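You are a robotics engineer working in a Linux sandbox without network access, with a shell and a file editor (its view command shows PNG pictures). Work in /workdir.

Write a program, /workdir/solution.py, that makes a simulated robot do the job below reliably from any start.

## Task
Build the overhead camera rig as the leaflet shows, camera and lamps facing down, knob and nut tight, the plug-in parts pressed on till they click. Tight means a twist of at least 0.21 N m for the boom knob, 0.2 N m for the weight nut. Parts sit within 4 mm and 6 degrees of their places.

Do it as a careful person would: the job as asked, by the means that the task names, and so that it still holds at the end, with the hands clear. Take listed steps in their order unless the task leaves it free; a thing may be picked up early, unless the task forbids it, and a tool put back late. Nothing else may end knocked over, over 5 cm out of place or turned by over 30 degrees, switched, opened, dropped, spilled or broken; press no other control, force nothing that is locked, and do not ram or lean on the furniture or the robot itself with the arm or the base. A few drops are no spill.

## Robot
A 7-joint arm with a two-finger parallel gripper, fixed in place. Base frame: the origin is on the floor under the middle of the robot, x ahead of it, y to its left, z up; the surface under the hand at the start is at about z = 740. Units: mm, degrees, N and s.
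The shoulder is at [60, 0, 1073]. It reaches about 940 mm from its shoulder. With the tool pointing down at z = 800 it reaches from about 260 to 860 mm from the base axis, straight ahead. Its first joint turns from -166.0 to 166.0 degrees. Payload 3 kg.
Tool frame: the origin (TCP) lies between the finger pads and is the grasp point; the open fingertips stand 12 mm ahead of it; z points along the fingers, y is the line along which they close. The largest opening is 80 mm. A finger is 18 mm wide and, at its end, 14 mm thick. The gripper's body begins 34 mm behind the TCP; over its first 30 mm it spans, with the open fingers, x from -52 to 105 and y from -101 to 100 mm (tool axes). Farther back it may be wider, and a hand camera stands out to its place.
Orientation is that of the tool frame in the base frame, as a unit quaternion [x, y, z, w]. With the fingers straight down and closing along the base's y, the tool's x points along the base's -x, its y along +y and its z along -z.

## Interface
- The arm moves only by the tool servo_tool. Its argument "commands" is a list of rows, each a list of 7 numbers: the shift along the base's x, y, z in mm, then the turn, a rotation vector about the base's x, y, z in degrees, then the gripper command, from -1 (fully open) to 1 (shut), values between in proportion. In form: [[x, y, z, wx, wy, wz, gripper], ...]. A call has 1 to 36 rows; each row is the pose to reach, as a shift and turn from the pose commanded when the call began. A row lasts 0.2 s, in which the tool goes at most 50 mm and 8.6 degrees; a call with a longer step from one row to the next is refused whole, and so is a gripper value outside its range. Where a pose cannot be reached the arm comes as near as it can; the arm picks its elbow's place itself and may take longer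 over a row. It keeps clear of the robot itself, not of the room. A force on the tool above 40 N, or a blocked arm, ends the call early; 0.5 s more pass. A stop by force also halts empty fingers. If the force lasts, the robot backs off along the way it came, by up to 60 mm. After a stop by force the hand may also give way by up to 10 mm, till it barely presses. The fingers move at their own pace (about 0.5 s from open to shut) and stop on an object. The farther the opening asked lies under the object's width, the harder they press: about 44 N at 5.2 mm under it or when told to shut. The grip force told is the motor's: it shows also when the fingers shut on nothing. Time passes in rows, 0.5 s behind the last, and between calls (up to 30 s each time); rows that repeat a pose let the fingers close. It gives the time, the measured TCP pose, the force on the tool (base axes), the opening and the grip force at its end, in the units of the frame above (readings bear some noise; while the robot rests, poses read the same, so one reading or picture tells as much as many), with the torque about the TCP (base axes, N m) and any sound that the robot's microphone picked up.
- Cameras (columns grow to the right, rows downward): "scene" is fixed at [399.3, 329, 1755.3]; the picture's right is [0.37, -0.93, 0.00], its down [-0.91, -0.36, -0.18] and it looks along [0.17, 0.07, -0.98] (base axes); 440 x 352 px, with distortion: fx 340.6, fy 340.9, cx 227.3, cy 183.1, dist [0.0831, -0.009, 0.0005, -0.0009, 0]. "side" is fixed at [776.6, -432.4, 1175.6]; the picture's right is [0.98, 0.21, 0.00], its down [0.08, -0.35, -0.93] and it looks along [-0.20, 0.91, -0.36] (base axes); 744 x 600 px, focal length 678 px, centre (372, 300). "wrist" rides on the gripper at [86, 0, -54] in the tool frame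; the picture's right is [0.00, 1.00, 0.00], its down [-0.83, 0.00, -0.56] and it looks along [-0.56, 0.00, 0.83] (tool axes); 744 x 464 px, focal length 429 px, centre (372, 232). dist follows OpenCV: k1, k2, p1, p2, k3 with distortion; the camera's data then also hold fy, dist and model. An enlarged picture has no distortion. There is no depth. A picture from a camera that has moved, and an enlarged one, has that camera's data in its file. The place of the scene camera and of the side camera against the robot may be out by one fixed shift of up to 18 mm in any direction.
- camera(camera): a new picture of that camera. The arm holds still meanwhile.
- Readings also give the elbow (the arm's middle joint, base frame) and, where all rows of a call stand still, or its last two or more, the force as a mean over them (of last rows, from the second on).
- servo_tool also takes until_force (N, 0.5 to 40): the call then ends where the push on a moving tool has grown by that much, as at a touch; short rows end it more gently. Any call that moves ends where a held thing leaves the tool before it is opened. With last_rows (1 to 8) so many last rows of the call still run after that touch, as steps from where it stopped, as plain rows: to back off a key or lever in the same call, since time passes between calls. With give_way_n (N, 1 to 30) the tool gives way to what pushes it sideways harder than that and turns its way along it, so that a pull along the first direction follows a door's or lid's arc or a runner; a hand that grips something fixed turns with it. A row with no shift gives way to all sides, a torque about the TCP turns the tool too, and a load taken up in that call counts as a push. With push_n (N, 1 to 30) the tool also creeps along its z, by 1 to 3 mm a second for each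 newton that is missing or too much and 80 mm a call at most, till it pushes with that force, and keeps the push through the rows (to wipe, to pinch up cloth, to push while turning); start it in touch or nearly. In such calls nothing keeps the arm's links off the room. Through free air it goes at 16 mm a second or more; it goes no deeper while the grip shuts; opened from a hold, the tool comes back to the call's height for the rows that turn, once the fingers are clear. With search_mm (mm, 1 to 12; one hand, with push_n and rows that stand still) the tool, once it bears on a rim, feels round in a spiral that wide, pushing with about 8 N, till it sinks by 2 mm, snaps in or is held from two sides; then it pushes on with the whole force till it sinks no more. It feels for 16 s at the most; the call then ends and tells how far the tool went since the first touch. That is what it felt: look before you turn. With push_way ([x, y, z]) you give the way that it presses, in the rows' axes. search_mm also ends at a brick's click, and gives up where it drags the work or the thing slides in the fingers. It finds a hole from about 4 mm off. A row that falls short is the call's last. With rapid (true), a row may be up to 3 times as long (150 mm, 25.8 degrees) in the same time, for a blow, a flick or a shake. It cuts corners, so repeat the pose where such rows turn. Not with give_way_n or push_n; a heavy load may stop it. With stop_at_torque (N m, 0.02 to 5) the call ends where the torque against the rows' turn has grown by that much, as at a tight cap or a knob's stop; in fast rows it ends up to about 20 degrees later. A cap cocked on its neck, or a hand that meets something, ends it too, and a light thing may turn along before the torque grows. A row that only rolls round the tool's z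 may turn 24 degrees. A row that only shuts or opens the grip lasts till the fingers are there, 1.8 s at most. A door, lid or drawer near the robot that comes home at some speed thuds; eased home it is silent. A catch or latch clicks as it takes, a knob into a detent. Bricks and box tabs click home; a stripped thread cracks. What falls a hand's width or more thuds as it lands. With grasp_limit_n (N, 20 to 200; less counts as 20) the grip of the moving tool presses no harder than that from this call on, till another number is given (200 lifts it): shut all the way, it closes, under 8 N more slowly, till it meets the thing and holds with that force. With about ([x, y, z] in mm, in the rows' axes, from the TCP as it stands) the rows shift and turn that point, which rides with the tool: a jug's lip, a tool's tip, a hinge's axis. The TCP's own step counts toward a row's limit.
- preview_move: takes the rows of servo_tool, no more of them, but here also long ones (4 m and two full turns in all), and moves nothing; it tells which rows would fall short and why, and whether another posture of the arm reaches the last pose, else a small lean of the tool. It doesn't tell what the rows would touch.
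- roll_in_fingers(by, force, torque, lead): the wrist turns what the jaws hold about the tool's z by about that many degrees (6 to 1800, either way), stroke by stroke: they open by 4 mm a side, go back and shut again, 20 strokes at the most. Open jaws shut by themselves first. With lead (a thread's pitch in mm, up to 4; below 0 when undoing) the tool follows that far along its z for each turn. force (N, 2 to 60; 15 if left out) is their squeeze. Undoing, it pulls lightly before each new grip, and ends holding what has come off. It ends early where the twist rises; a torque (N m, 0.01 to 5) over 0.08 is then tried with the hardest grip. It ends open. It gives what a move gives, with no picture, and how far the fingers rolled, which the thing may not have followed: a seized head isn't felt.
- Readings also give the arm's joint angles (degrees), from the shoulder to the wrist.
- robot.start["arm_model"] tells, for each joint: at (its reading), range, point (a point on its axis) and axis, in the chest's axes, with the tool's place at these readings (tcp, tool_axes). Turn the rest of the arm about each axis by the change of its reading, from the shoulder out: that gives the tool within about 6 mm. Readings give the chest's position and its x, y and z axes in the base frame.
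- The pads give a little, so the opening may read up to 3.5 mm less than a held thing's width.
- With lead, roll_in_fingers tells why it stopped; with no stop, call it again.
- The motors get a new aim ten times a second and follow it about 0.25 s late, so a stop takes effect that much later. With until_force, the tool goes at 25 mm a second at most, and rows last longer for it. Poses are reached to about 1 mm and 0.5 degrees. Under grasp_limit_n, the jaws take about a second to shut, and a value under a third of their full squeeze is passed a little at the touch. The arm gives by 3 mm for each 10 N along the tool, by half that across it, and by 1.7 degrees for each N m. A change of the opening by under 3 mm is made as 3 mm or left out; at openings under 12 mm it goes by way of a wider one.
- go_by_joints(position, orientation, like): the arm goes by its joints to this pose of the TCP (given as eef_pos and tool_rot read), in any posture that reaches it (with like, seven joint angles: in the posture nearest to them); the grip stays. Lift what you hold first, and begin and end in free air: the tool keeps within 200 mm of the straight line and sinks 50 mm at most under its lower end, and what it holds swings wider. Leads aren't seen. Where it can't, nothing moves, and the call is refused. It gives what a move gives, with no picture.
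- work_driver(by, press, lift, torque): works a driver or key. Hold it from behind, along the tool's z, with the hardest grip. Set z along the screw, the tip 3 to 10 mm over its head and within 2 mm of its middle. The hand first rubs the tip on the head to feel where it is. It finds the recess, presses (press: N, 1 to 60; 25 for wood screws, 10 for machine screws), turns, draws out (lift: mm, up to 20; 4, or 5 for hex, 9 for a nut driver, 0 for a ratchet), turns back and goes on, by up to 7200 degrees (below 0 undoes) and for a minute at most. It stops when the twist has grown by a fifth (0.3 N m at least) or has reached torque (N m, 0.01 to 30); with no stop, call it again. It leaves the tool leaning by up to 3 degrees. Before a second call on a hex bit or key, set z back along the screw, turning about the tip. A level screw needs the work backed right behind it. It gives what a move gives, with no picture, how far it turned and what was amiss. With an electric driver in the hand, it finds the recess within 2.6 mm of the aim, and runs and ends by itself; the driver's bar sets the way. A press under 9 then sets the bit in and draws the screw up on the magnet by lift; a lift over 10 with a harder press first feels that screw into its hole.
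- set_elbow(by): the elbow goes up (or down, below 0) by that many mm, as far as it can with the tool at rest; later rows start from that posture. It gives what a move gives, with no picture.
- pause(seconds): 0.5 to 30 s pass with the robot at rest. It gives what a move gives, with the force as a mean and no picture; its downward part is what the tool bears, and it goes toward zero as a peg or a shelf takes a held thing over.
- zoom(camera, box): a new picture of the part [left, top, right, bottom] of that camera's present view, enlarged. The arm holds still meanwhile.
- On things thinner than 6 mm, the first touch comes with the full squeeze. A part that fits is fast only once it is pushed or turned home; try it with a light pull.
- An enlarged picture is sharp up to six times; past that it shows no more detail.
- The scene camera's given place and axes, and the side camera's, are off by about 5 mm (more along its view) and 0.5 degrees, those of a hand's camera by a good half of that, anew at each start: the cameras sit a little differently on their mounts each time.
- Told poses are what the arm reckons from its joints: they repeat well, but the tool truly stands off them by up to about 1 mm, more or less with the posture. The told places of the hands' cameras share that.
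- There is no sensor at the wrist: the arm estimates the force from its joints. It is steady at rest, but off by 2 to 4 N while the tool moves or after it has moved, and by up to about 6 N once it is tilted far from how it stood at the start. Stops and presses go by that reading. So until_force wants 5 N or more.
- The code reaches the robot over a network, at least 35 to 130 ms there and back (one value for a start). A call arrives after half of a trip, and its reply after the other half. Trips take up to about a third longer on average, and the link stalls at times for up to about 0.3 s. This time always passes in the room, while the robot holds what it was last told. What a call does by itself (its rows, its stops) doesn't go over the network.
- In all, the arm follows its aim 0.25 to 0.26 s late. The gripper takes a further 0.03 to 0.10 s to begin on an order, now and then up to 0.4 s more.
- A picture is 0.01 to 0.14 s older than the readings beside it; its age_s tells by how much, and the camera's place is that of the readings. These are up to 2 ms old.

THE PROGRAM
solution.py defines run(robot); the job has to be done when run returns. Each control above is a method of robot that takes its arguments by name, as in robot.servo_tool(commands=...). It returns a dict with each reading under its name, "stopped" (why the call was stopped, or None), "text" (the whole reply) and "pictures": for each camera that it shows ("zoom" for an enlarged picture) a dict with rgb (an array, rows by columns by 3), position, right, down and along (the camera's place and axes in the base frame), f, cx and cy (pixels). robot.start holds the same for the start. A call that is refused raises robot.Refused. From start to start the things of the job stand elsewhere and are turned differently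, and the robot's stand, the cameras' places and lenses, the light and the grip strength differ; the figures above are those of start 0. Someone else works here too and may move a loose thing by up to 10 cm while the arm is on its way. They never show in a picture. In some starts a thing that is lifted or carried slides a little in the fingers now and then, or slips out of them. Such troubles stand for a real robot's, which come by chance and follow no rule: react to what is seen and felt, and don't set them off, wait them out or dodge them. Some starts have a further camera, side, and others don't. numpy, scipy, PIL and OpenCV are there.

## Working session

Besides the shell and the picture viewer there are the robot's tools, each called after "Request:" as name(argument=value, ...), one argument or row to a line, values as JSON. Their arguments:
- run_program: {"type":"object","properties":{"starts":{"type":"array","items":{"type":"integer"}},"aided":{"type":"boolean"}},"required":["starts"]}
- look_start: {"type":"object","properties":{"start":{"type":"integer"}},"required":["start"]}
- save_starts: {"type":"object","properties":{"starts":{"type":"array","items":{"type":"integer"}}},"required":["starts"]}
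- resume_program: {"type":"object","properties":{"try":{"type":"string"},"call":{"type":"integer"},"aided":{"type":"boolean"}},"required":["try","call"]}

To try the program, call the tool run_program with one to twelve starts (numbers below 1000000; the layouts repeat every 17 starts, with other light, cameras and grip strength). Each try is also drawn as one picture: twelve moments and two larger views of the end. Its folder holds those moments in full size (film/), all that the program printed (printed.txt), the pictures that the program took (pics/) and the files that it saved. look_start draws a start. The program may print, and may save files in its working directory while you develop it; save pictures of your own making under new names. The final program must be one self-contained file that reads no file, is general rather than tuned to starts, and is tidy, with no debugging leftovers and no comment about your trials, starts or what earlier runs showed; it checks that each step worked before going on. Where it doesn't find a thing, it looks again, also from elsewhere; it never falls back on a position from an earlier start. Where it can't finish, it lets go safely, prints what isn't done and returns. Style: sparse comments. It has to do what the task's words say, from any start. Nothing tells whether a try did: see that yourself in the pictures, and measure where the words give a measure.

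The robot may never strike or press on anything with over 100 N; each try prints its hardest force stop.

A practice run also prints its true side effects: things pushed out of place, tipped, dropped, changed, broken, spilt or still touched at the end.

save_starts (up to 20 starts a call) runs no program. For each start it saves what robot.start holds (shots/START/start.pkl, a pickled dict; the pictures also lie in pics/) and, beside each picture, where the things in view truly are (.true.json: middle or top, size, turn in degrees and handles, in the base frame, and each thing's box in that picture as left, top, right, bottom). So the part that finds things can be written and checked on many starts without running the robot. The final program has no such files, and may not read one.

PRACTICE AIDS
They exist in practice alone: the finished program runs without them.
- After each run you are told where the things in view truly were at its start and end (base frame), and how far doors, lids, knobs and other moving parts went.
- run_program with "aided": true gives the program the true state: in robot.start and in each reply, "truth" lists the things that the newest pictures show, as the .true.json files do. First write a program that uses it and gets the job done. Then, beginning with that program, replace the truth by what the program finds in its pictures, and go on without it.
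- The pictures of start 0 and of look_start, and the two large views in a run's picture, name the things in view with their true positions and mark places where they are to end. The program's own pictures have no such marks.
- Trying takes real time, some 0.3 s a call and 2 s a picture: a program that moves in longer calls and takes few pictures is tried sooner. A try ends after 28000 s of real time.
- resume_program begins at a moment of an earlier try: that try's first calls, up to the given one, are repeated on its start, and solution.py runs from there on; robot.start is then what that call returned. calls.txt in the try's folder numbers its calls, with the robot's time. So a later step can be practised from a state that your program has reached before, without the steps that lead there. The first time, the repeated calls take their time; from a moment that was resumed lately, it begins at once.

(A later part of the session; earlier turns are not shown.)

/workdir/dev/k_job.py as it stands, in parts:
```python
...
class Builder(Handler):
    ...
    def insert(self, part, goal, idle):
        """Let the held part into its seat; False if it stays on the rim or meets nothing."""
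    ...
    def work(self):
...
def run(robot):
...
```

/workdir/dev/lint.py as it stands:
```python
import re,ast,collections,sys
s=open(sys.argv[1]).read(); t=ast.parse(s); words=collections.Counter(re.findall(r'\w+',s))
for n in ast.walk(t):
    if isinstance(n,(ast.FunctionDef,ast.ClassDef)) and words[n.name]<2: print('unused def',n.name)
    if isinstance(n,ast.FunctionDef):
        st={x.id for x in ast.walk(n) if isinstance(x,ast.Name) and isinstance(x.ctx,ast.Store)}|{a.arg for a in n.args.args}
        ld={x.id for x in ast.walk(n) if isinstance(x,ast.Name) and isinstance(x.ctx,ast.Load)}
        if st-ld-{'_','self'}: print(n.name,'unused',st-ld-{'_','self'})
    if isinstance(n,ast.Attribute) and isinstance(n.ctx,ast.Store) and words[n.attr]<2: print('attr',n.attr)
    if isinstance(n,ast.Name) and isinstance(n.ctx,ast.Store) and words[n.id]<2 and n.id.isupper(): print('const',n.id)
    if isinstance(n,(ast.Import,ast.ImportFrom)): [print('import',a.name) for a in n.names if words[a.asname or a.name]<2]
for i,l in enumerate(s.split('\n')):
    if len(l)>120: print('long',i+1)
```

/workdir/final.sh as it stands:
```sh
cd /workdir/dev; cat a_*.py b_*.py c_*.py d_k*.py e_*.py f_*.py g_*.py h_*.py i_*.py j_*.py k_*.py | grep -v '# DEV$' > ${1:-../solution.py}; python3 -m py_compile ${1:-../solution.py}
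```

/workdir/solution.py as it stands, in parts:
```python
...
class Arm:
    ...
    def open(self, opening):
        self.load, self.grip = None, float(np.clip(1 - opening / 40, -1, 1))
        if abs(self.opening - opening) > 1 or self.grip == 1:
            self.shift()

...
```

```bash
cd /workdir && sed -n 1821,2225p solution.py
```

```text
        for offset, (tilt, roll), flip in itertools.product(offsets, leans, (1, -1)):
            R = turn(side, tilt) @ turn(way, roll) @ np.c_[flip * way, -flip * side, -Z]
            tool = pose(apply(foot.T, foot.kind.core) + offset * side - 12 * R[:, 2], R)
            tool[2, 3] += own[:, 2].min() + 2 - hand(0).above(tool[2])
            if self.chain.posture(tool)[1] > 30:
                continue
            while hand(0).spare(apply(inv(tool), own)) < 3:
                tool = shifted(tool, -3 * way)
            q, back = self.chain.posture(tool)[0], -60 * R[:, 2]
            stops = [(before, s * back) for s in (0, 0.5, 1)] + [(after, s * push) for s in (0.3, 0.6, 1.1)]
            if q is not None and fingers(0).depth(apply(inv(shifted(tool, 15 * way)), own)).max() > 4:
                if all(self.fits(room, shifted(tool, d), q) for room, d in (*stops, (after, push + back))):
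                    return tool, q
        return None

    def fits(self, room, tool, q):
        there, strain = self.chain.posture(tool, q, 5)
        return strain < 12 and np.abs(there - q).max() < 45 and room.spare_for(*self.chain.forward(there), 0) > 0

    def slides(self, group, push):
        """Whether things can slide over the table without meeting others."""
        inland, others = self.bench.spots()[1], self.things(*group) + self.bench.boards
        cloud = np.vstack([apply(part.T, part.kind.shape.cloud[::2]) for part in group])
        path = np.vstack([cloud + s * push for s in np.arange(1, 0, -10 / np.linalg.norm(push))])
        for shape, T in others:
            P = apply(inv(T), path)
            if shape.depth(P[np.linalg.norm(P - shape.middle, axis=1) < shape.radius]).max(initial=0) > 2:
                return False
        foot = cloud[cloud[:, 2] < cloud[:, 2].min() + 25]
        return inland(foot + push / 2).min() > 0 and inland(foot + push).min() > 15

    def pushes(self, part=None):
        """Shifts over the table; for a part those that take it inwards or away from high things, the best first."""
        pushes = np.vstack([far * Rod.spokes(spread(12, 1) + RANDOM.random()) for far in (45, 90, 140)])
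        if not part:
            return pushes
        high = np.vstack([apply(T, shape.cloud) for shape, T in self.bench.boards + self.rig(part)])
        P = (apply(part.T, part.kind.shape.corners) + np.vstack([0 * Z, pushes])[:, None])[..., :2]
        reach = np.abs(np.linalg.norm(P.mean(axis=1) - self.chain.shoulder[:2], axis=1) - 550)
        freedom = cKDTree(high[:, :2]).query(P)[0].mean(axis=1).clip(0, 150) - (reach - 150).clip(0)
        gain = (freedom[1:] - freedom[0]) / (np.linalg.norm(pushes, axis=1) + 60)
        return pushes[np.argsort(-gain)[:np.sum(gain > 0.15)]]

    def plan_shove(self, group, pushes, plan=lambda: True):
        """The first push that can be made and after which there is a plan, with its stroke; or None."""
        for push in pushes if group else ():
            stroke = self.slides(group, push) and self.stroke(group, push)
            with self.supposing({part: shifted(part.T, push) for part in group}):
                if stroke and plan():
                    return push, *stroke
        return None

    def shove(self, group, *planning):
        """Push a part, or the parts of the rig, over the table; False if no push helps."""
        arm, planned = self.arm, self.plan_shove(group, *planning)
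        if not planned:
            return False
        foot, (push, tool, q) = group[0], planned
        arm.open(0)
        self.way_out = -tool[:3, 2]
        self.travel(shifted(tool, 60 * self.way_out), q)
        self.creep(tool)
        arm.line(shifted(tool, push + 5 * unit(push)), 3, until_force=28 if foot is self.base else 12)
        done = (arm.tool - tool)[:3, 3] * (1, 1, 0) - 5 * unit(push)
        for part in group:
            part.T = shifted(part.T, done)
        arm.line(shifted(arm.tool, -8 * unit(push)), 4)
        arm.line(shifted(arm.tool, 60 * self.way_out), 10)
        if foot.built:
            self.confirm_rig(self.circle(apply(foot.T, 100 * Z), [(-60, -5), (60, -5)], (300, 370, 440)))
        else:
            foot.lose(apply(foot.T, foot.kind.core))
        return True

    def clear_round(self, part, plan):
        """Set aside a neighbour of a part so that a plan can be made; False if that doesn't help."""
        loose = [p for p in self.parts[1:] if p is not part and p.T is not None and not (p.built or p.perched)]
        loose = sorted(loose, key=lambda p: cKDTree(apply(p.T, p.kind.shape.corners)).query(part.T[:3, 3])[0])[:4]

        def helps(gone):
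            with self.supposing(dict.fromkeys(gone)):
                return gone and plan()

        if not helps(loose):
            return False
        for other in loose[::-1]:
            fewer = [p for p in loose if p is not other]
            loose = fewer if helps(fewer) else loose
        return any(self.move(p, self.plan_aside(p, 4)) or self.shove([p], self.pushes(p)) for p in loose)

    def make_room(self, part, plan):
        """Move a neighbour, the part itself or the rig, to get nearer to a plan; False if nothing helps."""
        alone, rig = [part] * (not part.perched), [p for p in self.parts if p.built or p.perched]
        pushes = self.pushes(part)
        return (self.clear_round(part, plan) or self.shove(alone, pushes)
                or self.clear_round(part, lambda: self.plan_shove(alone, pushes))
                or self.shove(rig, self.pushes(), plan))

    def loosen(self, part):
        """One move that makes a part easier to take; False if there is none."""
        return self.move(part, self.plan_aside(part, 4)) or self.make_room(part, lambda: self.plan_aside(part))


class Builder(Handler):
    """Puts the parts on in their order, checking each."""

    def fetch(self, part):
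        """One move that brings a part nearer to its seat; gives the stance there once the part is in hand."""
        twins = [p for p in self.parts if p.kind is part.kind and not p.built and p.T is not None]
        for twin in [part] if part.perched else sorted(twins, key=lambda p: gap(p.T, self.base.T)[0]):
            stances = transfer(self.stand(twin, [twin.T]), self.stand(twin, [part.seat], part.lead))
            if stances:
                part.T, twin.T = twin.T, part.T
                return stances[1] if self.take(part, stances[0]) else None
        if not self.loosen(part):
            raise NoPlan(f"the hand can't get at the {part.kind.name}")
        return None

    def aim(self, part, stance):
        """Look at the held part and its seat from close by; gives the seat, turned as the stance has it."""
        arm, parent = self.arm, part.parent
        above = shifted(nearest_alike(part.kind, part.seat, stance.T) @ arm.load.hold, (part.lead + 6) * Z)
        tools = self.lookouts(self.look(), above, stance.q, apply(part.seat, part.lead * Z), parent)
        views = self.look_from(tools, stance.q)
        if not views:
            raise NoWay(f"there is no way to the seat of the {part.kind.name}")
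        self.gauge(views)
        self.confirm_rig(views)
        return nearest_alike(part.kind, self.seat_in(views, part), stance.T)

    def seat_in(self, views, part):
        """A part's seat, measured on the nearby edges of what bears it."""
        parent, within = part.parent, (apply(part.seat, part.lead / 2 * Z), 55)
        others = self.rig(parent, part) + ([(part.kind.shape, part.seat)] if part.T is not None else [])
        D, score = fit([parent.item], views, (1, 1, 0.6, 0.3, 0.3, 2), others, (1.2, 0.6, 0.3), within=within)
        return D @ part.seat if score > AGREE else part.seat

    def slant(self, part):
        """The sideways share of a push on a part that keeps the rig from tipping."""
        lever = part.seat[:3, 3] - self.base.T[:3, 3]
        return 0.4 * lever * (1, 1, 0) / max(lever[2], 200)

    def feel(self, idle):
        """Slide the held part round on a rim in a widening spiral; True once it sinks."""
        arm, at = self.arm, 0 * Z
        arm.shift(0.4 * ((arm.force - idle)[2] - 8) * Z)
        top, turns = arm.tool[2, 3], 4.5 * np.sqrt(spread(80, 1))
        for piece in (0.7 * turns[:, None] * Rod.spokes(turns)).reshape(-1, 5, 3):
            arm.follow([shifted(arm.tool, p - at) for p in piece])
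            at = piece[-1]
            if arm.tool[2, 3] < top - 1.5:
                return True
        arm.shift(-at)
        return False

    def insert(self, part, goal, idle):
        """Let the held part into its seat; False if it stays on the rim or meets nothing."""
        arm, within = self.arm, THREAD + 2.5 if part.kind.joint == "screw" else min(0.6 * part.lead, 4)
        for force in (8, 12, 11, 11, 11):
            left = self.press(goal, force, idle)
            if "snap" in arm.sounds or left < within:
                return "snap" in arm.sounds or left > -4 or (arm.force - idle)[2] > 4
            if force > 8 and not self.feel(idle):
                break
        return False

    def put_on(self, part, stance):
        """Bring the held part over its seat, let it in and make it fast."""
        arm, joint = self.arm, part.kind.joint
        seat = self.aim(part, stance)
        self.travel(shifted(seat @ arm.load.hold, (part.lead + 6) * Z), stance.q)
        self.gauge([self.look()])
        goal = seat @ arm.load.hold
        arm.reach(shifted(goal, (part.lead + 3) * Z), 4)
        idle, arm.sounds = arm.force, ""
        entered = self.insert(part, goal, idle)
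        if entered and joint == "snap":
            self.press(goal, 31, idle, self.slant(part))
            part.fast = "snap" in arm.sounds
        self.ease(idle)
        if not entered:
            arm.line(shifted(arm.tool, (goal[2, 3] + part.lead + 10 - arm.tool[2, 3]) * Z), 2, until_force=12)
            if not arm.stopped:
                raise Trouble(f"the {part.kind.name} does not go in")
            part.stuck = True
            self.ease(idle)
        part.perched = True
        if entered and joint == "screw" and lean(-arm.tool[:3, 2]) < 5:
            part.T = arm.tool @ inv(arm.load.hold)
            arm.open(stance.opening)
            self.screw_down(part)
        else:
            self.let_go(part, stance)

    def over(self, part, height, opening):
        """Bring the upright hand over a part on the rig; gives its pose with the TCP at a height on the part."""
        room, options = self.bench.room(self.things(part)), []
        for yaw in range(0, 360, 15):
            tool = pose(apply(part.T, height * Z), turn(Z, yaw) @ DOWN)
            q, strain = self.chain.posture(shifted(tool, 35 * Z))
            spare = room.spare_for(tool, self.chain.forward(q)[1], opening) if strain < 12 else -np.inf
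            if spare > -2:
                options.append((min(spare, 6) - strain - abs(q[6] - self.arm.q[6]) / 60, tool, q))
        if not options:
            return None
        _, tool, q = max(options, key=lambda o: o[0])
        self.way_out = Z
        self.travel(shifted(tool, 35 * Z), q)
        self.arm.open(opening)
        return tool

    def screw_down(self, part):
        """Turn a knob or nut till it is tight; one that went tight before it was down is first undone."""
        arm, lowest = self.arm, part.seat[2, 3] + 15.5
        spot = apply(part.T, 15.5 * Z)
        for by in [-720] * part.fast + [1800] + [900] * 4:
            arm.reach(pose(spot, turn(Z, rotvec(arm.tool[:3, :3] @ DOWN)[2]) @ DOWN), 5)
            arm.roll(by, np.sign(by) * PITCH, TWIST * (1 if by > 0 else 1.5))
            spot[2] = max(min(arm.tool[2, 3], lowest + THREAD), lowest)
            part.fast = by > 0 and "twist" in str(arm.stopped)
            if by > 0 and arm.stopped:
                break
        arm.open(part.kind.grips[0][1] + 10)
        arm.line(shifted(arm.tool, 60 * Z), 10)

    def push_home(self, part, tool):
        """Press on a plug-in part with the shut fingers, harder than any of them needs."""
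        arm = self.arm
        self.creep(shifted(tool, 6 * Z))
        idle, arm.sounds = arm.force, ""
        self.press(tool, 33, idle, self.slant(part))
        part.fast = "snap" in arm.sounds or (arm.force - idle)[2] > 33
        self.ease(idle)
        arm.line(shifted(tool, 50 * Z), 10)

    def judge(self, part, views):
        """Find a part at or just above its seat; it counts as built if it is fast and home."""
        seat, kind, fits = self.seat_in(views, part), part.kind, []
        for up in (0, 4, 8, 14):
            start = shifted(seat, up * Z)
            D, score = fit([(kind.shape, start)], views, (1.5, 1.5, 3, 2, 2, 3), self.rig(part), (2, 1, 0.5))
            fits.append((score - 0.003 * up, D @ start))
        score, T = max(fits, key=lambda f: f[0])
        paint = match(kind, T, uncovered(views, []))
        off, angle = apply(T, kind.shape.middle) - apply(seat, kind.shape.middle), gap(T, seat)[1]
        part.T, part.perched = T, score > (0.35 if paint > 0.3 else 0.7) and off[2] > -4
        home = np.linalg.norm(off) < 3.2 and off[2] < (2.5 if kind.joint == "loose" else 1.5) and angle < 5.5
        part.built = part.perched and part.fast and home
        if part.built:
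            found = inv(seat) @ T
            part.T = part.seat @ pose(found[:3, 3] * (1, 1, 0), turn(Z, rotvec(found)[2]))

    def inspect(self, part):
        """Look at a part that should be on its seat, from near by and, if that leaves a doubt, from all round."""
        arm, views = self.arm, [self.look()]
        top = apply(part.seat, part.kind.shape.size[2] * Z)
        views += self.look_from(self.lookouts(views[0], arm.tool, arm.q, top, part), arm.q)
        self.track(views)
        self.judge(part, views)
        if not part.perched or (part.fast and not part.built):
            views += self.circle(top, [(-70, 0), (0, -20), (70, 0)], (180, 240, 300))
            self.confirm_rig(views)
            self.judge(part, views)
        if not part.perched:
            part.lose(top)
            part.fast = part.kind.joint == "loose"

    def search(self, part):
        """A part that is nowhere on the table may have dropped onto its seat."""
        super().search(part)
        if part.missing and part.parent and part.parent.built:
            part.T = part.seat
            self.inspect(part)
            part.missing = part.T is None

    def advance(self, part):
        """One step towards a part being home."""
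        joint, off = part.kind.joint, gap(part.T, part.seat)[0] if part.perched else np.inf
        on_thread = joint == "screw" and (off < THREAD + 2.5 or part.stuck)
        if self.arm.load:
            stance = self.stand(part, [part.seat], part.lead).best(self.arm.load)
            if not stance:
                return self.unload()
            self.put_on(part, stance)
        elif on_thread and self.over(part, 15.5, part.kind.grips[0][1] + 12) is not None:
            self.screw_down(part)
        elif joint == "snap" and off < 3.5 and (tool := self.over(part, part.kind.shape.size[2] + 12, 0)) is not None:
            self.push_home(part, tool)
        elif stance := self.fetch(part):
            self.put_on(part, stance)
        else:
            return None
        return self.inspect(part)

    def regroup(self, part):
        """Get the hand out of whatever it was doing, and see what became of the part."""
        arm, carried = self.arm, self.carried
        if carried and carried.T is None and not arm.load and not carried.missing:
            carried.lose(arm.tool[:3, 3])
            arm.open(min(carried.kind.grips[0][1] + 12, 80))
        if self.room().spare_for(*self.chain.forward(arm.q), arm.opening, arm.load) < 10:
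            arm.line(shifted(arm.tool, 40 * self.way_out), 4, until_force=12)
        if part is carried and part.parent and part.parent.built and not arm.load:
            if part.perched or (part.T is None and np.linalg.norm((part.last - part.seat[:3, 3])[:2]) < 50):
                part.T = part.seat if part.T is None else part.T
                self.inspect(part)

    def persist(self, part, step, done):
        """Repeat a step till it is done, looking for lost parts and recovering from mishaps on the way."""
        searches = misses = 0
        for _ in range(24):
            if done():
                return
            lost, load = [p for p in self.parts if p.T is None and (p is part or not p.missing)], self.arm.load
            self.whim = 2 * max(misses - 1, 0)
            try:
                if load and (load.astray or self.carried is not part or misses % 3 == 0 or step != self.advance):
                    self.unload()
                elif lost and not load:
                    searches += part.missing
                    self.search(lost[0])
                else:
                    step(part)
            except Trouble as trouble:
                misses += 4 if isinstance(trouble, NoPlan) else 1
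                if misses > 9:
                    raise
                with contextlib.suppress(Trouble):
                    self.regroup(part)
            if searches > 0 and part.missing:
                raise Trouble(f"the {part.kind.name} is not to be seen")
        raise Trouble(f"the {part.kind.name} does not get to its place")

    def choose_site(self, stay=False):
        """Choose where the rig will stand and point, and note the parts that it would put out of reach."""
        best = (np.inf, [], None)
        for S in BASE.alike():
            site = self.base.T @ S
            best = min(best, (*effort(self.chain, self.bench, self.parts, site, best[0]), site), key=lambda b: b[0])
        stay = stay or best[0] <= 16
        for site in () if stay else roomy_sites(self.bench, self.chain.shoulder, self.things(self.base)):
            work, blocked = effort(self.chain, self.bench, self.parts, site, best[0] - 4)
            best = min(best, (work + 4, blocked, site), key=lambda b: b[0])
        self.site = best[2]
        for part in self.parts:
            part.blocked = part in best[1]

    def place_base(self, base):
        if gap(base.T, self.site)[0] < 15:
            base.T, base.built = nearest_alike(BASE, base.T, self.site), True
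            return

        def plan():
            return transfer(self.stand(base, [base.T]), self.stand(base, [self.site]))

        if not (self.move(base, plan()) or self.make_room(base, plan)):
            self.choose_site(stay=True)

    def clear_away(self, part):
        part.blocked = self.loosen(part) and part.blocked

    def review(self):
        """Look the whole rig over for parts that have been knocked off."""
        views = self.circle(apply(self.parts[3].T, (70, 0, 20)), [(-70, 0), (0, -20), (70, 0)], (260, 320, 380))
        self.track(views)
        for part in self.parts[:8:-1] if views else ():
            if not any(p.parent is part and (p.built or p.perched) for p in self.parts):
                self.judge(part, views)
                if not part.built:
                    self.inspect(part)

    def work(self):
        self.survey()
        self.choose_site()
        self.persist(self.base, self.place_base, lambda: self.base.built)
        for part in self.parts:
            with contextlib.suppress(Trouble):
                self.persist(part, self.clear_away, lambda: not part.blocked)
        for _ in range(2):
            for part in self.parts[1:]:
                self.persist(part, self.advance, lambda: part.built)
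            self.review()
            if all(part.built for part in self.parts):
                break

    def retire(self):
        """Put down what is held and lift the hand clear."""
        with contextlib.suppress(Trouble):
            if self.arm.load:
                self.unload()
        with contextlib.suppress(Trouble):
            if self.arm.load:
                self.lay_down()
            self.overlook(NEAR_ROW[:1], self.bench.centre)


def run(robot):
    builder = Builder(robot)
    try:
        builder.work()
    except Trouble as trouble:
        print(f"Stopped: {trouble}.")
    builder.retire()
    undone = [part.kind.name for part in builder.parts if not part.built]
    print("Not done: " + ", ".join(undone) if undone else "The rig is built.")
```

```bash
cd /workdir && python3 - <<'E'
import sys; sys.path.insert(0,'dev')
p='dev/k_job.py'; s=open(p).read()
a='''        builder.work()
    except Trouble as trouble:'''
print(s.count(a)); print(s[s.index('def run(robot)'):])
s=s.replace(a,'''        builder.work()
    except Exception as trouble:''')
open(p,'w').write(s)
E
sh final.sh && python3 dev/lint.py solution.py; tail -12 solution.py; cp solution.py final_v1.py; python3 -c "print([(s,s%17) for s in (170,172,173,175,176,178,179,181,182,183,185,186)])"
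```

```text
1
def run(robot):
    builder = Builder(robot)
    try:
        builder.work()
    except Trouble as trouble:
        print(f"Stopped: {trouble}.")
    builder.retire()
    undone = [part.kind.name for part in builder.parts if not part.built]
    print("Not done: " + ", ".join(undone) if undone else "The rig is built.")

unused def run
outline unused {'step', 'eye'}
            self.overlook(NEAR_ROW[:1], self.bench.centre)


def run(robot):
    builder = Builder(robot)
    try:
        builder.work()
    except Exception as trouble:
        print(f"Stopped: {trouble}.")
    builder.retire()
    undone = [part.kind.name for part in builder.parts if not part.built]
    print("Not done: " + ", ".join(undone) if undone else "The rig is built.")
[(170, 0), (172, 2), (173, 3), (175, 5), (176, 6), (178, 8), (179, 9), (181, 11), (182, 12), (183, 13), (185, 15), (186, 16)]
```

Request:
run_program(
  starts=[170,172,173,175,176,178,179,181,182,183,185,186],
  aided=false,
)

```text
start 170: the program ran to its end; ended at 1408 s after 729 calls; force stops 0; side effects: none; picture: runs/031_start170/film.png
truly, at the start (base frame, mm): rig base middle [610.0, 363.0, 761.0], turned -45.0 degrees; boom arm middle [815.0, 332.0, 768.0], turned -47.0 degrees; counterweight middle [401.0, 604.0, 745.0], turned -43.0 degrees; counterweight middle [596.0, 619.0, 745.0], turned -94.0 degrees; counterweight middle [702.0, 201.0, 745.0], turned -93.0 degrees; small camera middle [683.0, 458.0, 761.0], turned 56.0 degrees; puck lamp middle [410.0, 464.0, 755.0], turned -26.0 degrees; puck lamp middle [442.0, 530.0, 755.0], turned -100.0 degrees; thick pole middle [555.0, 556.0, 753.0], turned 142.0 degrees; thin pole middle [516.0, 488.0, 796.0], turned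 -12.0 degrees; boom knob middle [803.0, 169.0, 749.0], turned 68.0 degrees; weight nut middle [399.0, 327.0, 748.0], turned -81.0 degrees; camera battery middle [493.0, 228.0, 749.0], turned -137.0 degrees; plug-in microphone middle [474.0, 290.0, 750.0], turned -137.0 degrees; foam windshield middle [612.0, 190.0, 755.0], turned -76.0 degrees
truly, at the end (base frame, mm): rig base middle [610.0, 363.0, 761.0], turned -47.0 degrees; boom arm middle [641.0, 392.0, 953.0], turned 43.0 degrees; counterweight middle [559.0, 316.0, 964.0], turned -47.0 degrees; counterweight middle [559.0, 315.0, 954.0], turned -23.0 degrees; counterweight middle [559.0, 316.0, 944.0], turned 145.0 degrees; small camera middle [710.0, 456.0, 938.0], turned 43.0 degrees; puck lamp middle [667.0, 501.0, 938.0], turned 122.0 degrees; puck lamp middle [751.0, 410.0, 938.0], turned 18.0 degrees; thick pole middle [610.0, 363.0, 813.0], turned -47.0 degrees; thin pole middle [611.0, 363.0, 902.0], turned 133.0 degrees; boom knob middle [611.0, 363.0, 954.0], turned -76.0 degrees; weight nut middle [559.0, 316.0, 978.0], turned -76.0 degrees; camera battery middle [710.0, 456.0, 965.0], turned -137.0 degrees; plug-in microphone middle [656.0, 405.0, 963.0], turned -46.0 degrees; foam windshield middle [656.0, 405.0, 984.0], turned -78.0 degrees
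The rig is built.

start 172: the program ran to its end; ended at 1510 s after 781 calls; force stops 0; side effects: none; picture: runs/031_start172/film.png
truly, at the start (base frame, mm): rig base middle [638.0, -125.0, 761.0], turned -90.0 degrees; boom arm middle [758.0, -252.0, 768.0], turned -90.0 degrees; counterweight middle [622.0, -336.0, 745.0], turned 76.0 degrees; counterweight middle [702.0, -3.0, 745.0], turned 15.0 degrees; counterweight middle [783.0, 28.0, 745.0], turned -11.0 degrees; small camera middle [410.0, -385.0, 761.0], turned -18.0 degrees; puck lamp middle [605.0, -11.0, 755.0], turned 35.0 degrees; puck lamp middle [537.0, 163.0, 755.0], turned 64.0 degrees; thick pole middle [532.0, -73.0, 753.0], turned 83.0 degrees; thin pole middle [868.0, 106.0, 796.0], turned -92.0 degrees; boom knob middle [677.0, 110.0, 749.0], turned -116.0 degrees; weight nut middle [545.0, 57.0, 748.0], turned 34.0 degrees; camera battery middle [804.0, -81.0, 749.0], turned 124.0 degrees; plug-in microphone middle [561.0, -270.0, 750.0], turned 14.0 degrees; foam windshield middle [514.0, -409.0, 755.0], turned 153.0 degrees
truly, at the end (base frame, mm): rig base middle [638.0, -125.0, 761.0], turned -90.0 degrees; boom arm middle [596.0, -125.0, 953.0], turned -180.0 degrees; counterweight middle [708.0, -125.0, 964.0], turned 150.0 degrees; counterweight middle [708.0, -125.0, 944.0], turned -145.0 degrees; counterweight middle [708.0, -125.0, 954.0], turned 60.0 degrees; small camera middle [504.0, -125.0, 938.0], turned 0.0 degrees; puck lamp middle [504.0, -187.0, 938.0], turned 65.0 degrees; puck lamp middle [503.0, -63.0, 938.0], turned 34.0 degrees; thick pole middle [638.0, -125.0, 813.0], turned -90.0 degrees; thin pole middle [638.0, -125.0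, 902.0], turned 90.0 degrees; boom knob middle [638.0, -125.0, 954.0], turned 134.0 degrees; weight nut middle [708.0, -125.0, 978.0], turned 7.0 degrees; camera battery middle [504.0, -125.0, 965.0], turned 0.0 degrees; plug-in microphone middle [576.0, -125.0, 963.0], turned -120.0 degrees; foam windshield middle [576.0, -125.0, 984.0], turned -80.0 degrees
The rig is built.

start 173: the program ran to its end; ended at 1420 s after 727 calls; force stops 0; side effects: none; picture: runs/031_start173/film.png
truly, at the start (base frame, mm): rig base middle [626.0, -246.0, 761.0], turned -91.0 degrees; boom arm middle [769.0, -400.0, 768.0], turned -95.0 degrees; counterweight middle [603.0, -93.0, 745.0], turned 91.0 degrees; counterweight middle [735.0, -71.0, 745.0], turned 127.0 degrees; counterweight middle [571.0, 20.0, 745.0], turned -162.0 degrees; small camera middle [519.0, -104.0, 761.0], turned -7.0 degrees; puck lamp middle [622.0, 99.0, 755.0], turned 118.0 degrees; puck lamp middle [691.0, 49.0, 755.0], turned 97.0 degrees; thick pole middle [760.0, -161.0, 753.0], turned 177.0 degrees; thin pole middle [804.0, 0.0, 796.0], turned -124.0 degrees; boom knob middle [513.0, -483.0, 749.0], turned 175.0 degrees; weight nut middle [590.0, -37.0, 748.0], turned -160.0 degrees; camera battery middle [585.0, -389.0, 749.0], turned 13.0 degrees; plug-in microphone middle [453.0, -289.0, 750.0], turned -168.0 degrees; foam windshield middle [605.0, -532.0, 755.0], turned 61.0 degrees
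truly, at the end (base frame, mm): rig base middle [626.0, -246.0, 761.0], turned -91.0 degrees; boom arm middle [584.0, -245.0, 953.0], turned 179.0 degrees; counterweight middle [696.0, -248.0, 944.0], turned 105.0 degrees; counterweight middle [696.0, -248.0, 954.0], turned -135.0 degrees; counterweight middle [696.0, -248.0, 964.0], turned -60.0 degrees; small camera middle [490.0, -244.0, 939.0], turned -1.0 degrees; puck lamp middle [492.0, -181.0, 938.0], turned -93.0 degrees; puck lamp middle [489.0, -306.0, 938.0], turned 21.0 degrees; thick pole middle [626.0, -246.0, 813.0], turned -92.0 degrees; thin pole middle [626.0, -246.0, 902.0], turned -92.0 degrees; boom knob middle [626.0, -246.0, 954.0], turned 20.0 degrees; weight nut middle [696.0, -248.0, 978.0], turned -21.0 degrees; camera battery middle [490.0, -244.0, 965.0], turned -1.0 degrees; plug-in microphone middle [564.0, -245.0, 963.0], turned -32.0 degrees; foam windshield middle [564.0, -245.0, 984.0], turned 8.0 degrees
The rig is built.

start 175: the program ran to its end; ended at 1447 s after 688 calls; force stops 1, the hardest at 40 N; side effects: none; picture: runs/031_start175/film.png
truly, at the start (base frame, mm): rig base middle [765.0, -23.0, 761.0], turned -68.0 degrees; boom arm middle [755.0, -262.0, 768.0], turned -90.0 degrees; counterweight middle [618.0, 19.0, 745.0], turned -132.0 degrees; counterweight middle [364.0, 44.0, 745.0], turned 17.0 degrees; counterweight middle [553.0, 98.0, 745.0], turned 92.0 degrees; small camera middle [584.0, -72.0, 761.0], turned 129.0 degrees; puck lamp middle [713.0, 179.0, 755.0], turned -27.0 degrees; puck lamp middle [835.0, 138.0, 755.0], turned -173.0 degrees; thick pole middle [531.0, 219.0, 753.0], turned -164.0 degrees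; thin pole middle [705.0, 116.0, 796.0], turned -69.0 degrees; boom knob middle [541.0, -235.0, 749.0], turned 119.0 degrees; weight nut middle [640.0, 108.0, 748.0], turned 91.0 degrees; camera battery middle [516.0, -374.0, 749.0], turned -178.0 degrees; plug-in microphone middle [460.0, -83.0, 750.0], turned 51.0 degrees; foam windshield middle [662.0, -491.0, 755.0], turned -147.0 degrees
truly, at the end (base frame, mm): rig base middle [765.0, -23.0, 761.0], turned -68.0 degrees; boom arm middle [780.0, -62.0, 953.0], turned -69.0 degrees; counterweight middle [740.0, 43.0, 944.0], turned -168.0 degrees; counterweight middle [739.0, 43.0, 964.0], turned 35.0 degrees; counterweight middle [739.0, 42.0, 954.0], turned 127.0 degrees; small camera middle [813.0, -148.0, 938.0], turned 111.0 degrees; puck lamp middle [755.0, -171.0, 938.0], turned -157.0 degrees; puck lamp middle [870.0, -126.0, 938.0], turned -136.0 degrees; thick pole middle [765.0, -23.0, 813.0], turned -158.0 degrees; thin pole middle [765.0, -23.0, 902.0], turned -158.0 degrees; boom knob middle [765.0, -23.0, 954.0], turned -57.0 degrees; weight nut middle [739.0, 42.0, 978.0], turned 83.0 degrees; camera battery middle [813.0, -149.0, 965.0], turned -68.0 degrees; plug-in microphone middle [787.0, -81.0, 963.0], turned 142.0 degrees; foam windshield middle [787.0, -81.0, 984.0], turned -140.0 degrees
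The rig is built.

start 176: the program ran to its end; ended at 1447 s after 767 calls; force stops 0; side effects: none; picture: runs/031_start176/film.png
truly, at the start (base frame, mm): rig base middle [638.0, -175.0, 761.0], turned -90.0 degrees; boom arm middle [777.0, -326.0, 768.0], turned -88.0 degrees; counterweight middle [762.0, 13.0, 745.0], turned -77.0 degrees; counterweight middle [464.0, 142.0, 745.0], turned -161.0 degrees; counterweight middle [687.0, 68.0, 745.0], turned -158.0 degrees; small camera middle [656.0, -13.0, 761.0], turned -43.0 degrees; puck lamp middle [470.0, -17.0, 755.0], turned -12.0 degrees; puck lamp middle [582.0, 42.0, 755.0], turned 4.0 degrees; thick pole middle [400.0, -126.0, 753.0], turned -3.0 degrees; thin pole middle [744.0, 103.0, 796.0], turned -78.0 degrees; boom knob middle [634.0, -462.0, 749.0], turned 46.0 degrees; weight nut middle [539.0, -120.0, 748.0], turned 143.0 degrees; camera battery middle [454.0, -258.0, 749.0], turned -169.0 degrees; plug-in microphone middle [538.0, -392.0, 750.0], turned 128.0 degrees; foam windshield middle [650.0, -552.0, 755.0], turned 5.0 degrees; corn cob round middle [596.0, -627.0, 759.0], turned -90.0 degrees
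truly, at the end (base frame, mm): rig base middle [638.0, -175.0, 761.0], turned -91.0 degrees; boom arm middle [680.0, -176.0, 953.0], turned -1.0 degrees; counterweight middle [568.0, -174.0, 944.0], turned -153.0 degrees; counterweight middle [567.0, -173.0, 964.0], turned 33.0 degrees; counterweight middle [567.0, -173.0, 954.0], turned 21.0 degrees; small camera middle [772.0, -178.0, 938.0], turned -1.0 degrees; puck lamp middle [771.0, -240.0, 938.0], turned 137.0 degrees; puck lamp middle [774.0, -117.0, 938.0], turned 93.0 degrees; thick pole middle [638.0, -175.0, 813.0], turned -91.0 degrees; thin pole middle [638.0, -175.0, 902.0], turned -1.0 degrees; boom knob middle [638.0, -175.0, 954.0], turned -28.0 degrees; weight nut middle [568.0, -174.0, 978.0], turned -29.0 degrees; camera battery middle [772.0, -178.0, 965.0], turned 178.0 degrees; plug-in microphone middle [700.0, -177.0, 963.0], turned -92.0 degrees; foam windshield middle [700.0, -177.0, 984.0], turned 50.0 degrees
The rig is built.

start 178: the program ran to its end; ended at 1766 s after 881 calls; force stops 0; side effects: none; picture: runs/031_start178/film.png
truly, at the start (base frame, mm): rig base middle [292.0, -610.0, 761.0], turned -135.0 degrees; boom arm middle [296.0, -801.0, 768.0], turned -134.0 degrees; counterweight middle [414.0, -491.0, 745.0], turned -156.0 degrees; counterweight middle [503.0, -648.0, 745.0], turned -9.0 degrees; counterweight middle [250.0, -417.0, 745.0], turned -41.0 degrees; small camera middle [90.0, -653.0, 761.0], turned 148.0 degrees; puck lamp middle [531.0, -424.0, 755.0], turned 161.0 degrees; puck lamp middle [524.0, -556.0, 755.0], turned 19.0 degrees; thick pole middle [473.0, -703.0, 753.0], turned -152.0 degrees; thin pole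 middle [593.0, -470.0, 796.0], turned -105.0 degrees; boom knob middle [149.0, -715.0, 749.0], turned -127.0 degrees; weight nut middle [632.0, -576.0, 748.0], turned -29.0 degrees; camera battery middle [91.0, -780.0, 749.0], turned -145.0 degrees; plug-in microphone middle [219.0, -687.0, 750.0], turned -28.0 degrees; foam windshield middle [-9.0, -753.0, 755.0], turned 117.0 degrees
truly, at the end (base frame, mm): rig base middle [292.0, -610.0, 761.0], turned -135.0 degrees; boom arm middle [321.0, -640.0, 953.0], turned -46.0 degrees; counterweight middle [242.0, -560.0, 944.0], turned 158.0 degrees; counterweight middle [242.0, -560.0, 964.0], turned -40.0 degrees; counterweight middle [242.0, -560.0, 954.0], turned -27.0 degrees; small camera middle [386.0, -708.0, 939.0], turned 134.0 degrees; puck lamp middle [341.0, -750.0, 938.0], turned -79.0 degrees; puck lamp middle [429.0, -664.0, 938.0], turned 168.0 degrees; thick pole middle [292.0, -610.0, 813.0], turned -135.0 degrees; thin pole middle [292.0, -610.0, 902.0], turned 45.0 degrees; boom knob middle [292.0, -610.0, 954.0], turned 112.0 degrees; weight nut middle [243.0, -560.0, 978.0], turned -9.0 degrees; camera battery middle [386.0, -708.0, 965.0], turned 134.0 degrees; plug-in microphone middle [335.0, -655.0, 963.0], turned -117.0 degrees; foam windshield middle [335.0, -655.0, 984.0], turned 114.0 degrees
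The rig is built.

start 179: the program ran to its end; ended at 1656 s after 881 calls; force stops 0; side effects: none; picture: runs/031_start179/film.png
truly, at the start (base frame, mm): rig base middle [861.0, -19.0, 761.0], turned 91.0 degrees; boom arm middle [848.0, -235.0, 768.0], turned -86.0 degrees; counterweight middle [649.0, 11.0, 745.0], turned -132.0 degrees; counterweight middle [672.0, -107.0, 745.0], turned -178.0 degrees; counterweight middle [541.0, 93.0, 745.0], turned -21.0 degrees; small camera middle [626.0, -204.0, 761.0], turned -98.0 degrees; puck lamp middle [656.0, 143.0, 755.0], turned 130.0 degrees; puck lamp middle [521.0, -187.0, 755.0], turned 13.0 degrees; thick pole middle [747.0, 132.0, 753.0], turned -93.0 degrees; thin pole middle [810.0, 82.0, 796.0], turned -100.0 degrees; boom knob middle [626.0, -443.0, 749.0], turned -34.0 degrees; weight nut middle [871.0, 146.0, 748.0], turned -90.0 degrees; camera battery middle [558.0, -320.0, 749.0], turned -78.0 degrees; plug-in microphone middle [738.0, -508.0, 750.0], turned 91.0 degrees; foam windshield middle [683.0, -305.0, 755.0], turned 43.0 degrees
truly, at the end (base frame, mm): rig base middle [446.0, -363.0, 761.0], turned -165.0 degrees; boom arm middle [457.0, -403.0, 953.0], turned -75.0 degrees; counterweight middle [429.0, -295.0, 954.0], turned -16.0 degrees; counterweight middle [428.0, -296.0, 944.0], turned 136.0 degrees; counterweight middle [429.0, -295.0, 964.0], turned 9.0 degrees; small camera middle [481.0, -492.0, 938.0], turned -75.0 degrees; puck lamp middle [421.0, -509.0, 938.0], turned 89.0 degrees; puck lamp middle [541.0, -477.0, 938.0], turned 88.0 degrees; thick pole middle [446.0, -363.0, 813.0], turned -75.0 degrees; thin pole middle [446.0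, -363.0, 902.0], turned -75.0 degrees; boom knob middle [446.0, -363.0, 954.0], turned 31.0 degrees; weight nut middle [428.0, -295.0, 978.0], turned -55.0 degrees; camera battery middle [481.0, -492.0, 965.0], turned -75.0 degrees; plug-in microphone middle [463.0, -422.0, 963.0], turned -165.0 degrees; foam windshield middle [463.0, -422.0, 984.0], turned -138.0 degrees
The rig is built.

start 181: the program ran to its end; ended at 1454 s after 781 calls; force stops 0; side effects: none; picture: runs/031_start181/film.png
truly, at the start (base frame, mm): rig base middle [608.0, -197.0, 761.0], turned -87.0 degrees; boom arm middle [758.0, -302.0, 768.0], turned -90.0 degrees; counterweight middle [477.0, -319.0, 745.0], turned 139.0 degrees; counterweight middle [556.0, -38.0, 745.0], turned -2.0 degrees; counterweight middle [469.0, -147.0, 745.0], turned -127.0 degrees; small camera middle [697.0, -33.0, 761.0], turned 178.0 degrees; puck lamp middle [789.0, 32.0, 755.0], turned -71.0 degrees; puck lamp middle [404.0, -58.0, 755.0], turned 105.0 degrees; thick pole middle [632.0, 49.0, 753.0], turned 145.0 degrees; thin pole middle [760.0, 138.0, 796.0], turned -125.0 degrees; boom knob middle [609.0, -366.0, 749.0], turned 52.0 degrees; weight nut middle [675.0, 156.0, 748.0], turned -27.0 degrees; camera battery middle [684.0, -534.0, 749.0], turned -13.0 degrees; plug-in microphone middle [620.0, -474.0, 750.0], turned -87.0 degrees; foam windshield middle [568.0, -483.0, 755.0], turned -95.0 degrees
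truly, at the end (base frame, mm): rig base middle [607.0, -198.0, 761.0], turned -88.0 degrees; boom arm middle [649.0, -196.0, 953.0], turned 2.0 degrees; counterweight middle [537.0, -200.0, 964.0], turned 6.0 degrees; counterweight middle [537.0, -200.0, 954.0], turned -90.0 degrees; counterweight middle [538.0, -200.0, 944.0], turned 114.0 degrees; small camera middle [741.0, -193.0, 938.0], turned 2.0 degrees; puck lamp middle [743.0, -254.0, 938.0], turned -144.0 degrees; puck lamp middle [740.0, -130.0, 938.0], turned -103.0 degrees; thick pole middle [607.0, -198.0, 813.0], turned -88.0 degrees; thin pole middle [607.0, -198.0, 902.0], turned -88.0 degrees; boom knob middle [607.0, -198.0, 954.0], turned -139.0 degrees; weight nut middle [537.0, -200.0, 978.0], turned -16.0 degrees; camera battery middle [741.0, -193.0, 965.0], turned 2.0 degrees; plug-in microphone middle [669.0, -195.0, 963.0], turned -77.0 degrees; foam windshield middle [669.0, -195.0, 984.0], turned -93.0 degrees
The rig is built.

start 182: the program ran to its end; ended at 791 s after 467 calls; force stops 0; side effects: none; picture: runs/031_start182/film.png
truly, at the start (base frame, mm): rig base middle [545.0, 402.0, 761.0], turned -42.0 degrees; boom arm middle [717.0, 449.0, 768.0], turned -48.0 degrees; counterweight middle [397.0, 354.0, 745.0], turned 98.0 degrees; counterweight middle [485.0, 235.0, 745.0], turned 22.0 degrees; counterweight middle [589.0, 249.0, 745.0], turned 17.0 degrees; small camera middle [726.0, 123.0, 761.0], turned 164.0 degrees; puck lamp middle [377.0, 611.0, 755.0], turned -160.0 degrees; puck lamp middle [433.0, 792.0, 755.0], turned -70.0 degrees; thick pole middle [522.0, 666.0, 753.0], turned 46.0 degrees; thin pole middle [369.0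, 693.0, 796.0], turned -35.0 degrees; boom knob middle [614.0, 603.0, 749.0], turned 98.0 degrees; weight nut middle [650.0, 279.0, 748.0], turned -79.0 degrees; camera battery middle [498.0, 548.0, 749.0], turned 134.0 degrees; plug-in microphone middle [396.0, 194.0, 750.0], turned 13.0 degrees; foam windshield middle [629.0, 202.0, 755.0], turned 176.0 degrees
truly, at the end (base frame, mm): rig base middle [545.0, 402.0, 761.0], turned -42.0 degrees; boom arm middle [574.0, 434.0, 952.0], turned 48.0 degrees; counterweight middle [397.0, 354.0, 745.0], turned 98.0 degrees; counterweight middle [485.0, 235.0, 745.0], turned 22.0 degrees; counterweight middle [589.0, 249.0, 745.0], turned 17.0 degrees; small camera middle [726.0, 123.0, 761.0], turned 164.0 degrees; puck lamp middle [377.0, 611.0, 755.0], turned -160.0 degrees; puck lamp middle [433.0, 792.0, 755.0], turned -70.0 degrees; thick pole middle [545.0, 402.0, 813.0], turned -42.0 degrees; thin pole middle [545.0, 402.0, 902.0], turned -42.0 degrees; boom knob middle [153.0, 1070.0, 756.0], turned -42.0 degrees; weight nut middle [650.0, 279.0, 748.0], turned -79.0 degrees; camera battery middle [498.0, 548.0, 749.0], turned 134.0 degrees; plug-in microphone middle [396.0, 194.0, 750.0], turned 13.0 degrees; foam windshield middle [629.0, 202.0, 755.0], turned 176.0 degrees
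Stopped: the boom knob is not to be seen.
Not done: boom knob, counterweight, counterweight, counterweight, weight nut, camera, battery, lamp, lamp, microphone, windshield

start 183: the program ran to its end; ended at 1599 s after 854 calls; force stops 0; side effects: none; picture: runs/031_start183/film.png
truly, at the start (base frame, mm): rig base middle [638.0, -225.0, 761.0], turned -90.0 degrees; boom arm middle [758.0, -352.0, 768.0], turned -90.0 degrees; counterweight middle [757.0, -169.0, 745.0], turned -93.0 degrees; counterweight middle [819.0, 18.0, 745.0], turned -26.0 degrees; counterweight middle [451.0, 68.0, 745.0], turned -113.0 degrees; small camera middle [465.0, -254.0, 761.0], turned 164.0 degrees; puck lamp middle [690.0, -87.0, 755.0], turned -112.0 degrees; puck lamp middle [433.0, -174.0, 755.0], turned -28.0 degrees; thick pole middle [675.0, 41.0, 753.0], turned 135.0 degrees; thin pole middle [756.0, 44.0, 796.0], turned -92.0 degrees; boom knob middle [561.0, -356.0, 749.0], turned 12.0 degrees; weight nut middle [594.0, -93.0, 748.0], turned 121.0 degrees; camera battery middle [544.0, -92.0, 749.0], turned 101.0 degrees; plug-in microphone middle [703.0, -593.0, 750.0], turned 135.0 degrees; foam windshield middle [491.0, -179.0, 755.0], turned 172.0 degrees
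truly, at the end (base frame, mm): rig base middle [638.0, -225.0, 761.0], turned -90.0 degrees; boom arm middle [680.0, -225.0, 953.0], turned 0.0 degrees; counterweight middle [568.0, -225.0, 944.0], turned -153.0 degrees; counterweight middle [568.0, -224.0, 954.0], turned -58.0 degrees; counterweight middle [568.0, -225.0, 964.0], turned -130.0 degrees; small camera middle [773.0, -225.0, 938.0], turned -180.0 degrees; puck lamp middle [773.0, -163.0, 938.0], turned -153.0 degrees; puck lamp middle [773.0, -288.0, 938.0], turned 122.0 degrees; thick pole middle [638.0, -225.0, 813.0], turned -180.0 degrees; thin pole middle [638.0, -225.0, 902.0], turned 90.0 degrees; boom knob middle [638.0, -225.0, 954.0], turned -13.0 degrees; weight nut middle [568.0, -224.0, 978.0], turned -21.0 degrees; camera battery middle [773.0, -225.0, 965.0], turned -180.0 degrees; plug-in microphone middle [700.0, -225.0, 963.0], turned -91.0 degrees; foam windshield middle [700.0, -225.0, 984.0], turned 128.0 degrees
The rig is built.

start 185: the program ran to its end; ended at 1426 s after 765 calls; force stops 0; side effects: none; picture: runs/031_start185/film.png
truly, at the start (base frame, mm): rig base middle [638.0, -75.0, 761.0], turned -90.0 degrees; boom arm middle [758.0, -202.0, 768.0], turned -90.0 degrees; counterweight middle [567.0, 40.0, 745.0], turned 58.0 degrees; counterweight middle [490.0, 60.0, 745.0], turned -79.0 degrees; counterweight middle [790.0, 50.0, 745.0], turned -165.0 degrees; small camera middle [451.0, -163.0, 761.0], turned -74.0 degrees; puck lamp middle [604.0, 132.0, 755.0], turned -33.0 degrees; puck lamp middle [738.0, 147.0, 755.0], turned -34.0 degrees; thick pole middle [702.0, 24.0, 753.0], turned 131.0 degrees; thin pole middle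 [687.0, 248.0, 796.0], turned -92.0 degrees; boom knob middle [690.0, -420.0, 749.0], turned 9.0 degrees; weight nut middle [533.0, -145.0, 748.0], turned 105.0 degrees; camera battery middle [476.0, -31.0, 749.0], turned 53.0 degrees; plug-in microphone middle [586.0, -257.0, 750.0], turned -34.0 degrees; foam windshield middle [792.0, -361.0, 755.0], turned -7.0 degrees
truly, at the end (base frame, mm): rig base middle [637.0, -76.0, 761.0], turned -90.0 degrees; boom arm middle [638.0, -34.0, 953.0], turned 90.0 degrees; counterweight middle [637.0, -146.0, 944.0], turned 147.0 degrees; counterweight middle [636.0, -146.0, 964.0], turned 130.0 degrees; counterweight middle [636.0, -146.0, 954.0], turned 91.0 degrees; small camera middle [638.0, 59.0, 938.0], turned -90.0 degrees; puck lamp middle [576.0, 59.0, 938.0], turned 57.0 degrees; puck lamp middle [700.0, 59.0, 938.0], turned -50.0 degrees; thick pole middle [637.0, -76.0, 813.0], turned -90.0 degrees; thin pole middle [637.0, -76.0, 902.0], turned 0.0 degrees; boom knob middle [637.0, -76.0, 954.0], turned 83.0 degrees; weight nut middle [637.0, -146.0, 978.0], turned -27.0 degrees; camera battery middle [638.0, 59.0, 965.0], turned 90.0 degrees; plug-in microphone middle [638.0, -14.0, 963.0], turned -1.0 degrees; foam windshield middle [638.0, -14.0, 984.0], turned 157.0 degrees
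The rig is built.

start 186: the program ran to its end; ended at 1454 s after 772 calls; force stops 0; side effects: none; picture: runs/031_start186/film.png
truly, at the start (base frame, mm): rig base middle [575.0, 398.0, 761.0], turned -45.0 degrees; boom arm middle [746.0, 410.0, 768.0], turned -45.0 degrees; counterweight middle [262.0, 340.0, 745.0], turned 138.0 degrees; counterweight middle [560.0, 530.0, 745.0], turned -44.0 degrees; counterweight middle [382.0, 476.0, 745.0], turned -179.0 degrees; small camera middle [515.0, 281.0, 761.0], turned 43.0 degrees; puck lamp middle [440.0, 668.0, 755.0], turned 176.0 degrees; puck lamp middle [345.0, 541.0, 755.0], turned 87.0 degrees; thick pole middle [617.0, 618.0, 753.0], turned 3.0 degrees; thin pole middle [490.0, 601.0, 796.0], turned -75.0 degrees; boom knob middle [582.0, 252.0, 749.0], turned -178.0 degrees; weight nut middle [457.0, 558.0, 748.0], turned -5.0 degrees; camera battery middle [563.0, 108.0, 749.0], turned -125.0 degrees; plug-in microphone middle [648.0, 263.0, 750.0], turned 152.0 degrees; foam windshield middle [745.0, 126.0, 755.0], turned -129.0 degrees
truly, at the end (base frame, mm): rig base middle [575.0, 397.0, 761.0], turned -46.0 degrees; boom arm middle [605.0, 426.0, 953.0], turned 44.0 degrees; counterweight middle [524.0, 349.0, 964.0], turned 34.0 degrees; counterweight middle [524.0, 349.0, 944.0], turned -165.0 degrees; counterweight middle [525.0, 349.0, 954.0], turned 120.0 degrees; small camera middle [672.0, 490.0, 938.0], turned 43.0 degrees; puck lamp middle [715.0, 445.0, 938.0], turned 100.0 degrees; puck lamp middle [630.0, 535.0, 938.0], turned -125.0 degrees; thick pole middle [575.0, 397.0, 813.0], turned -46.0 degrees; thin pole middle [575.0, 397.0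, 902.0], turned -136.0 degrees; boom knob middle [575.0, 397.0, 954.0], turned 73.0 degrees; weight nut middle [524.0, 349.0, 978.0], turned -14.0 degrees; camera battery middle [672.0, 490.0, 965.0], turned -137.0 degrees; plug-in microphone middle [620.0, 440.0, 963.0], turned -34.0 degrees; foam windshield middle [620.0, 440.0, 984.0], turned 80.0 degrees
The rig is built.
```

View /workdir/runs/031_start182/film.png

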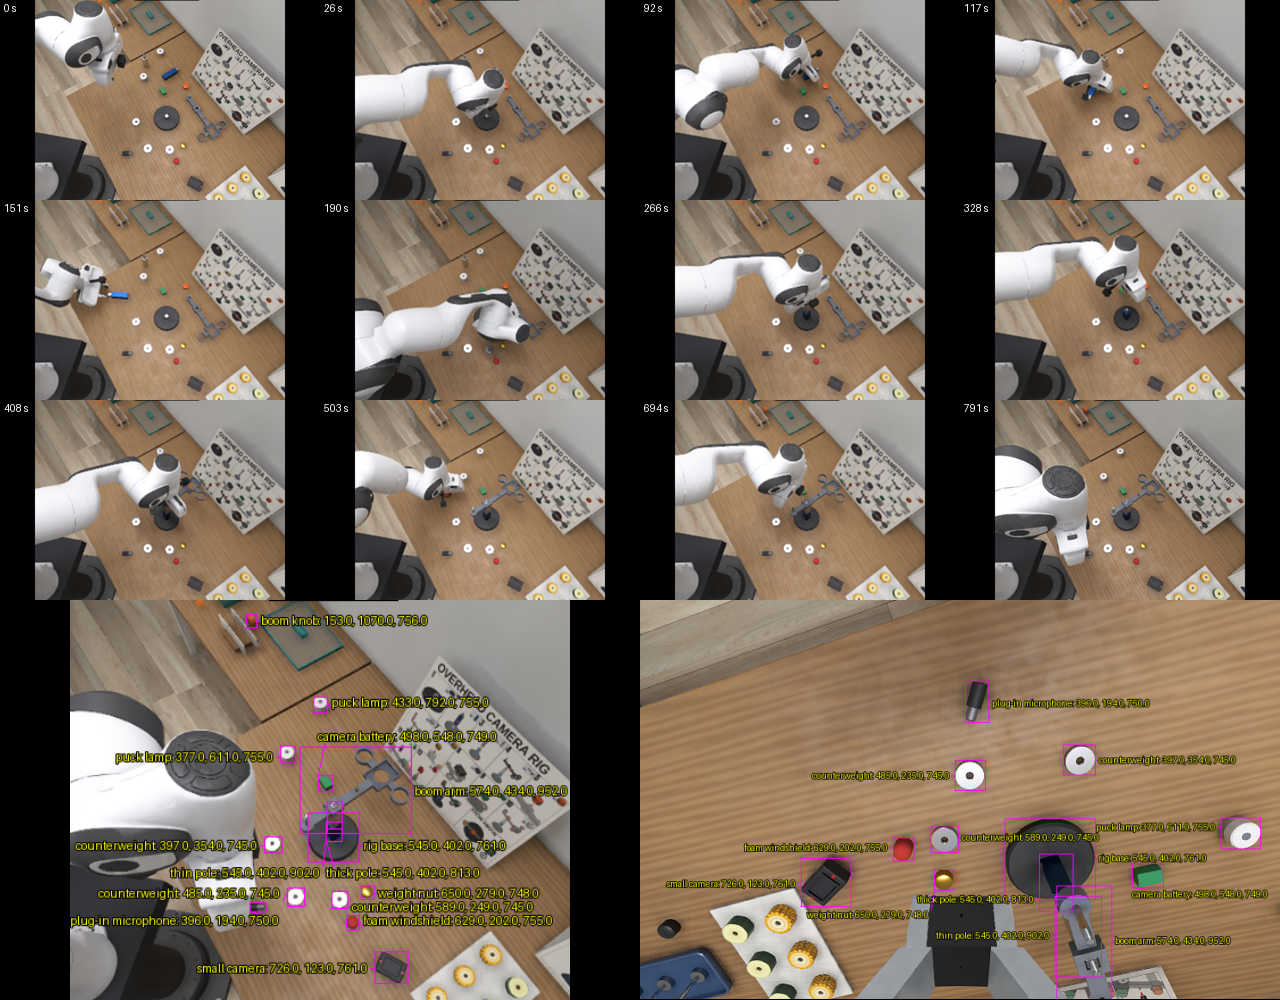

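```bash
cd /workdir && cmp solution.py final_v1.py && ls runs/031_start182 && ls runs/031_start182/pics | wc -l && wc -l runs/031_start182/calls.txt && sed -n 1,5p runs/031_start182/calls.txt | cut -c1-300; grep -n -i -E "stop|thud|left the|snap" runs/031_start182/calls.txt | cut -c1-260 | head -40; echo; grep -n -i -E "40 N|force" runs/031_start175/calls.txt | cut -c1-260 | head -40
```

```text
calls.txt
film
film.png
pics
printed.txt
solution.py
220
467 runs/031_start182/calls.txt
1 1.6 s servo_tool
2 3.2 s servo_tool
3 6.3 s servo_tool
4 7.8 s go_by_joints
5 7.9 s camera
```

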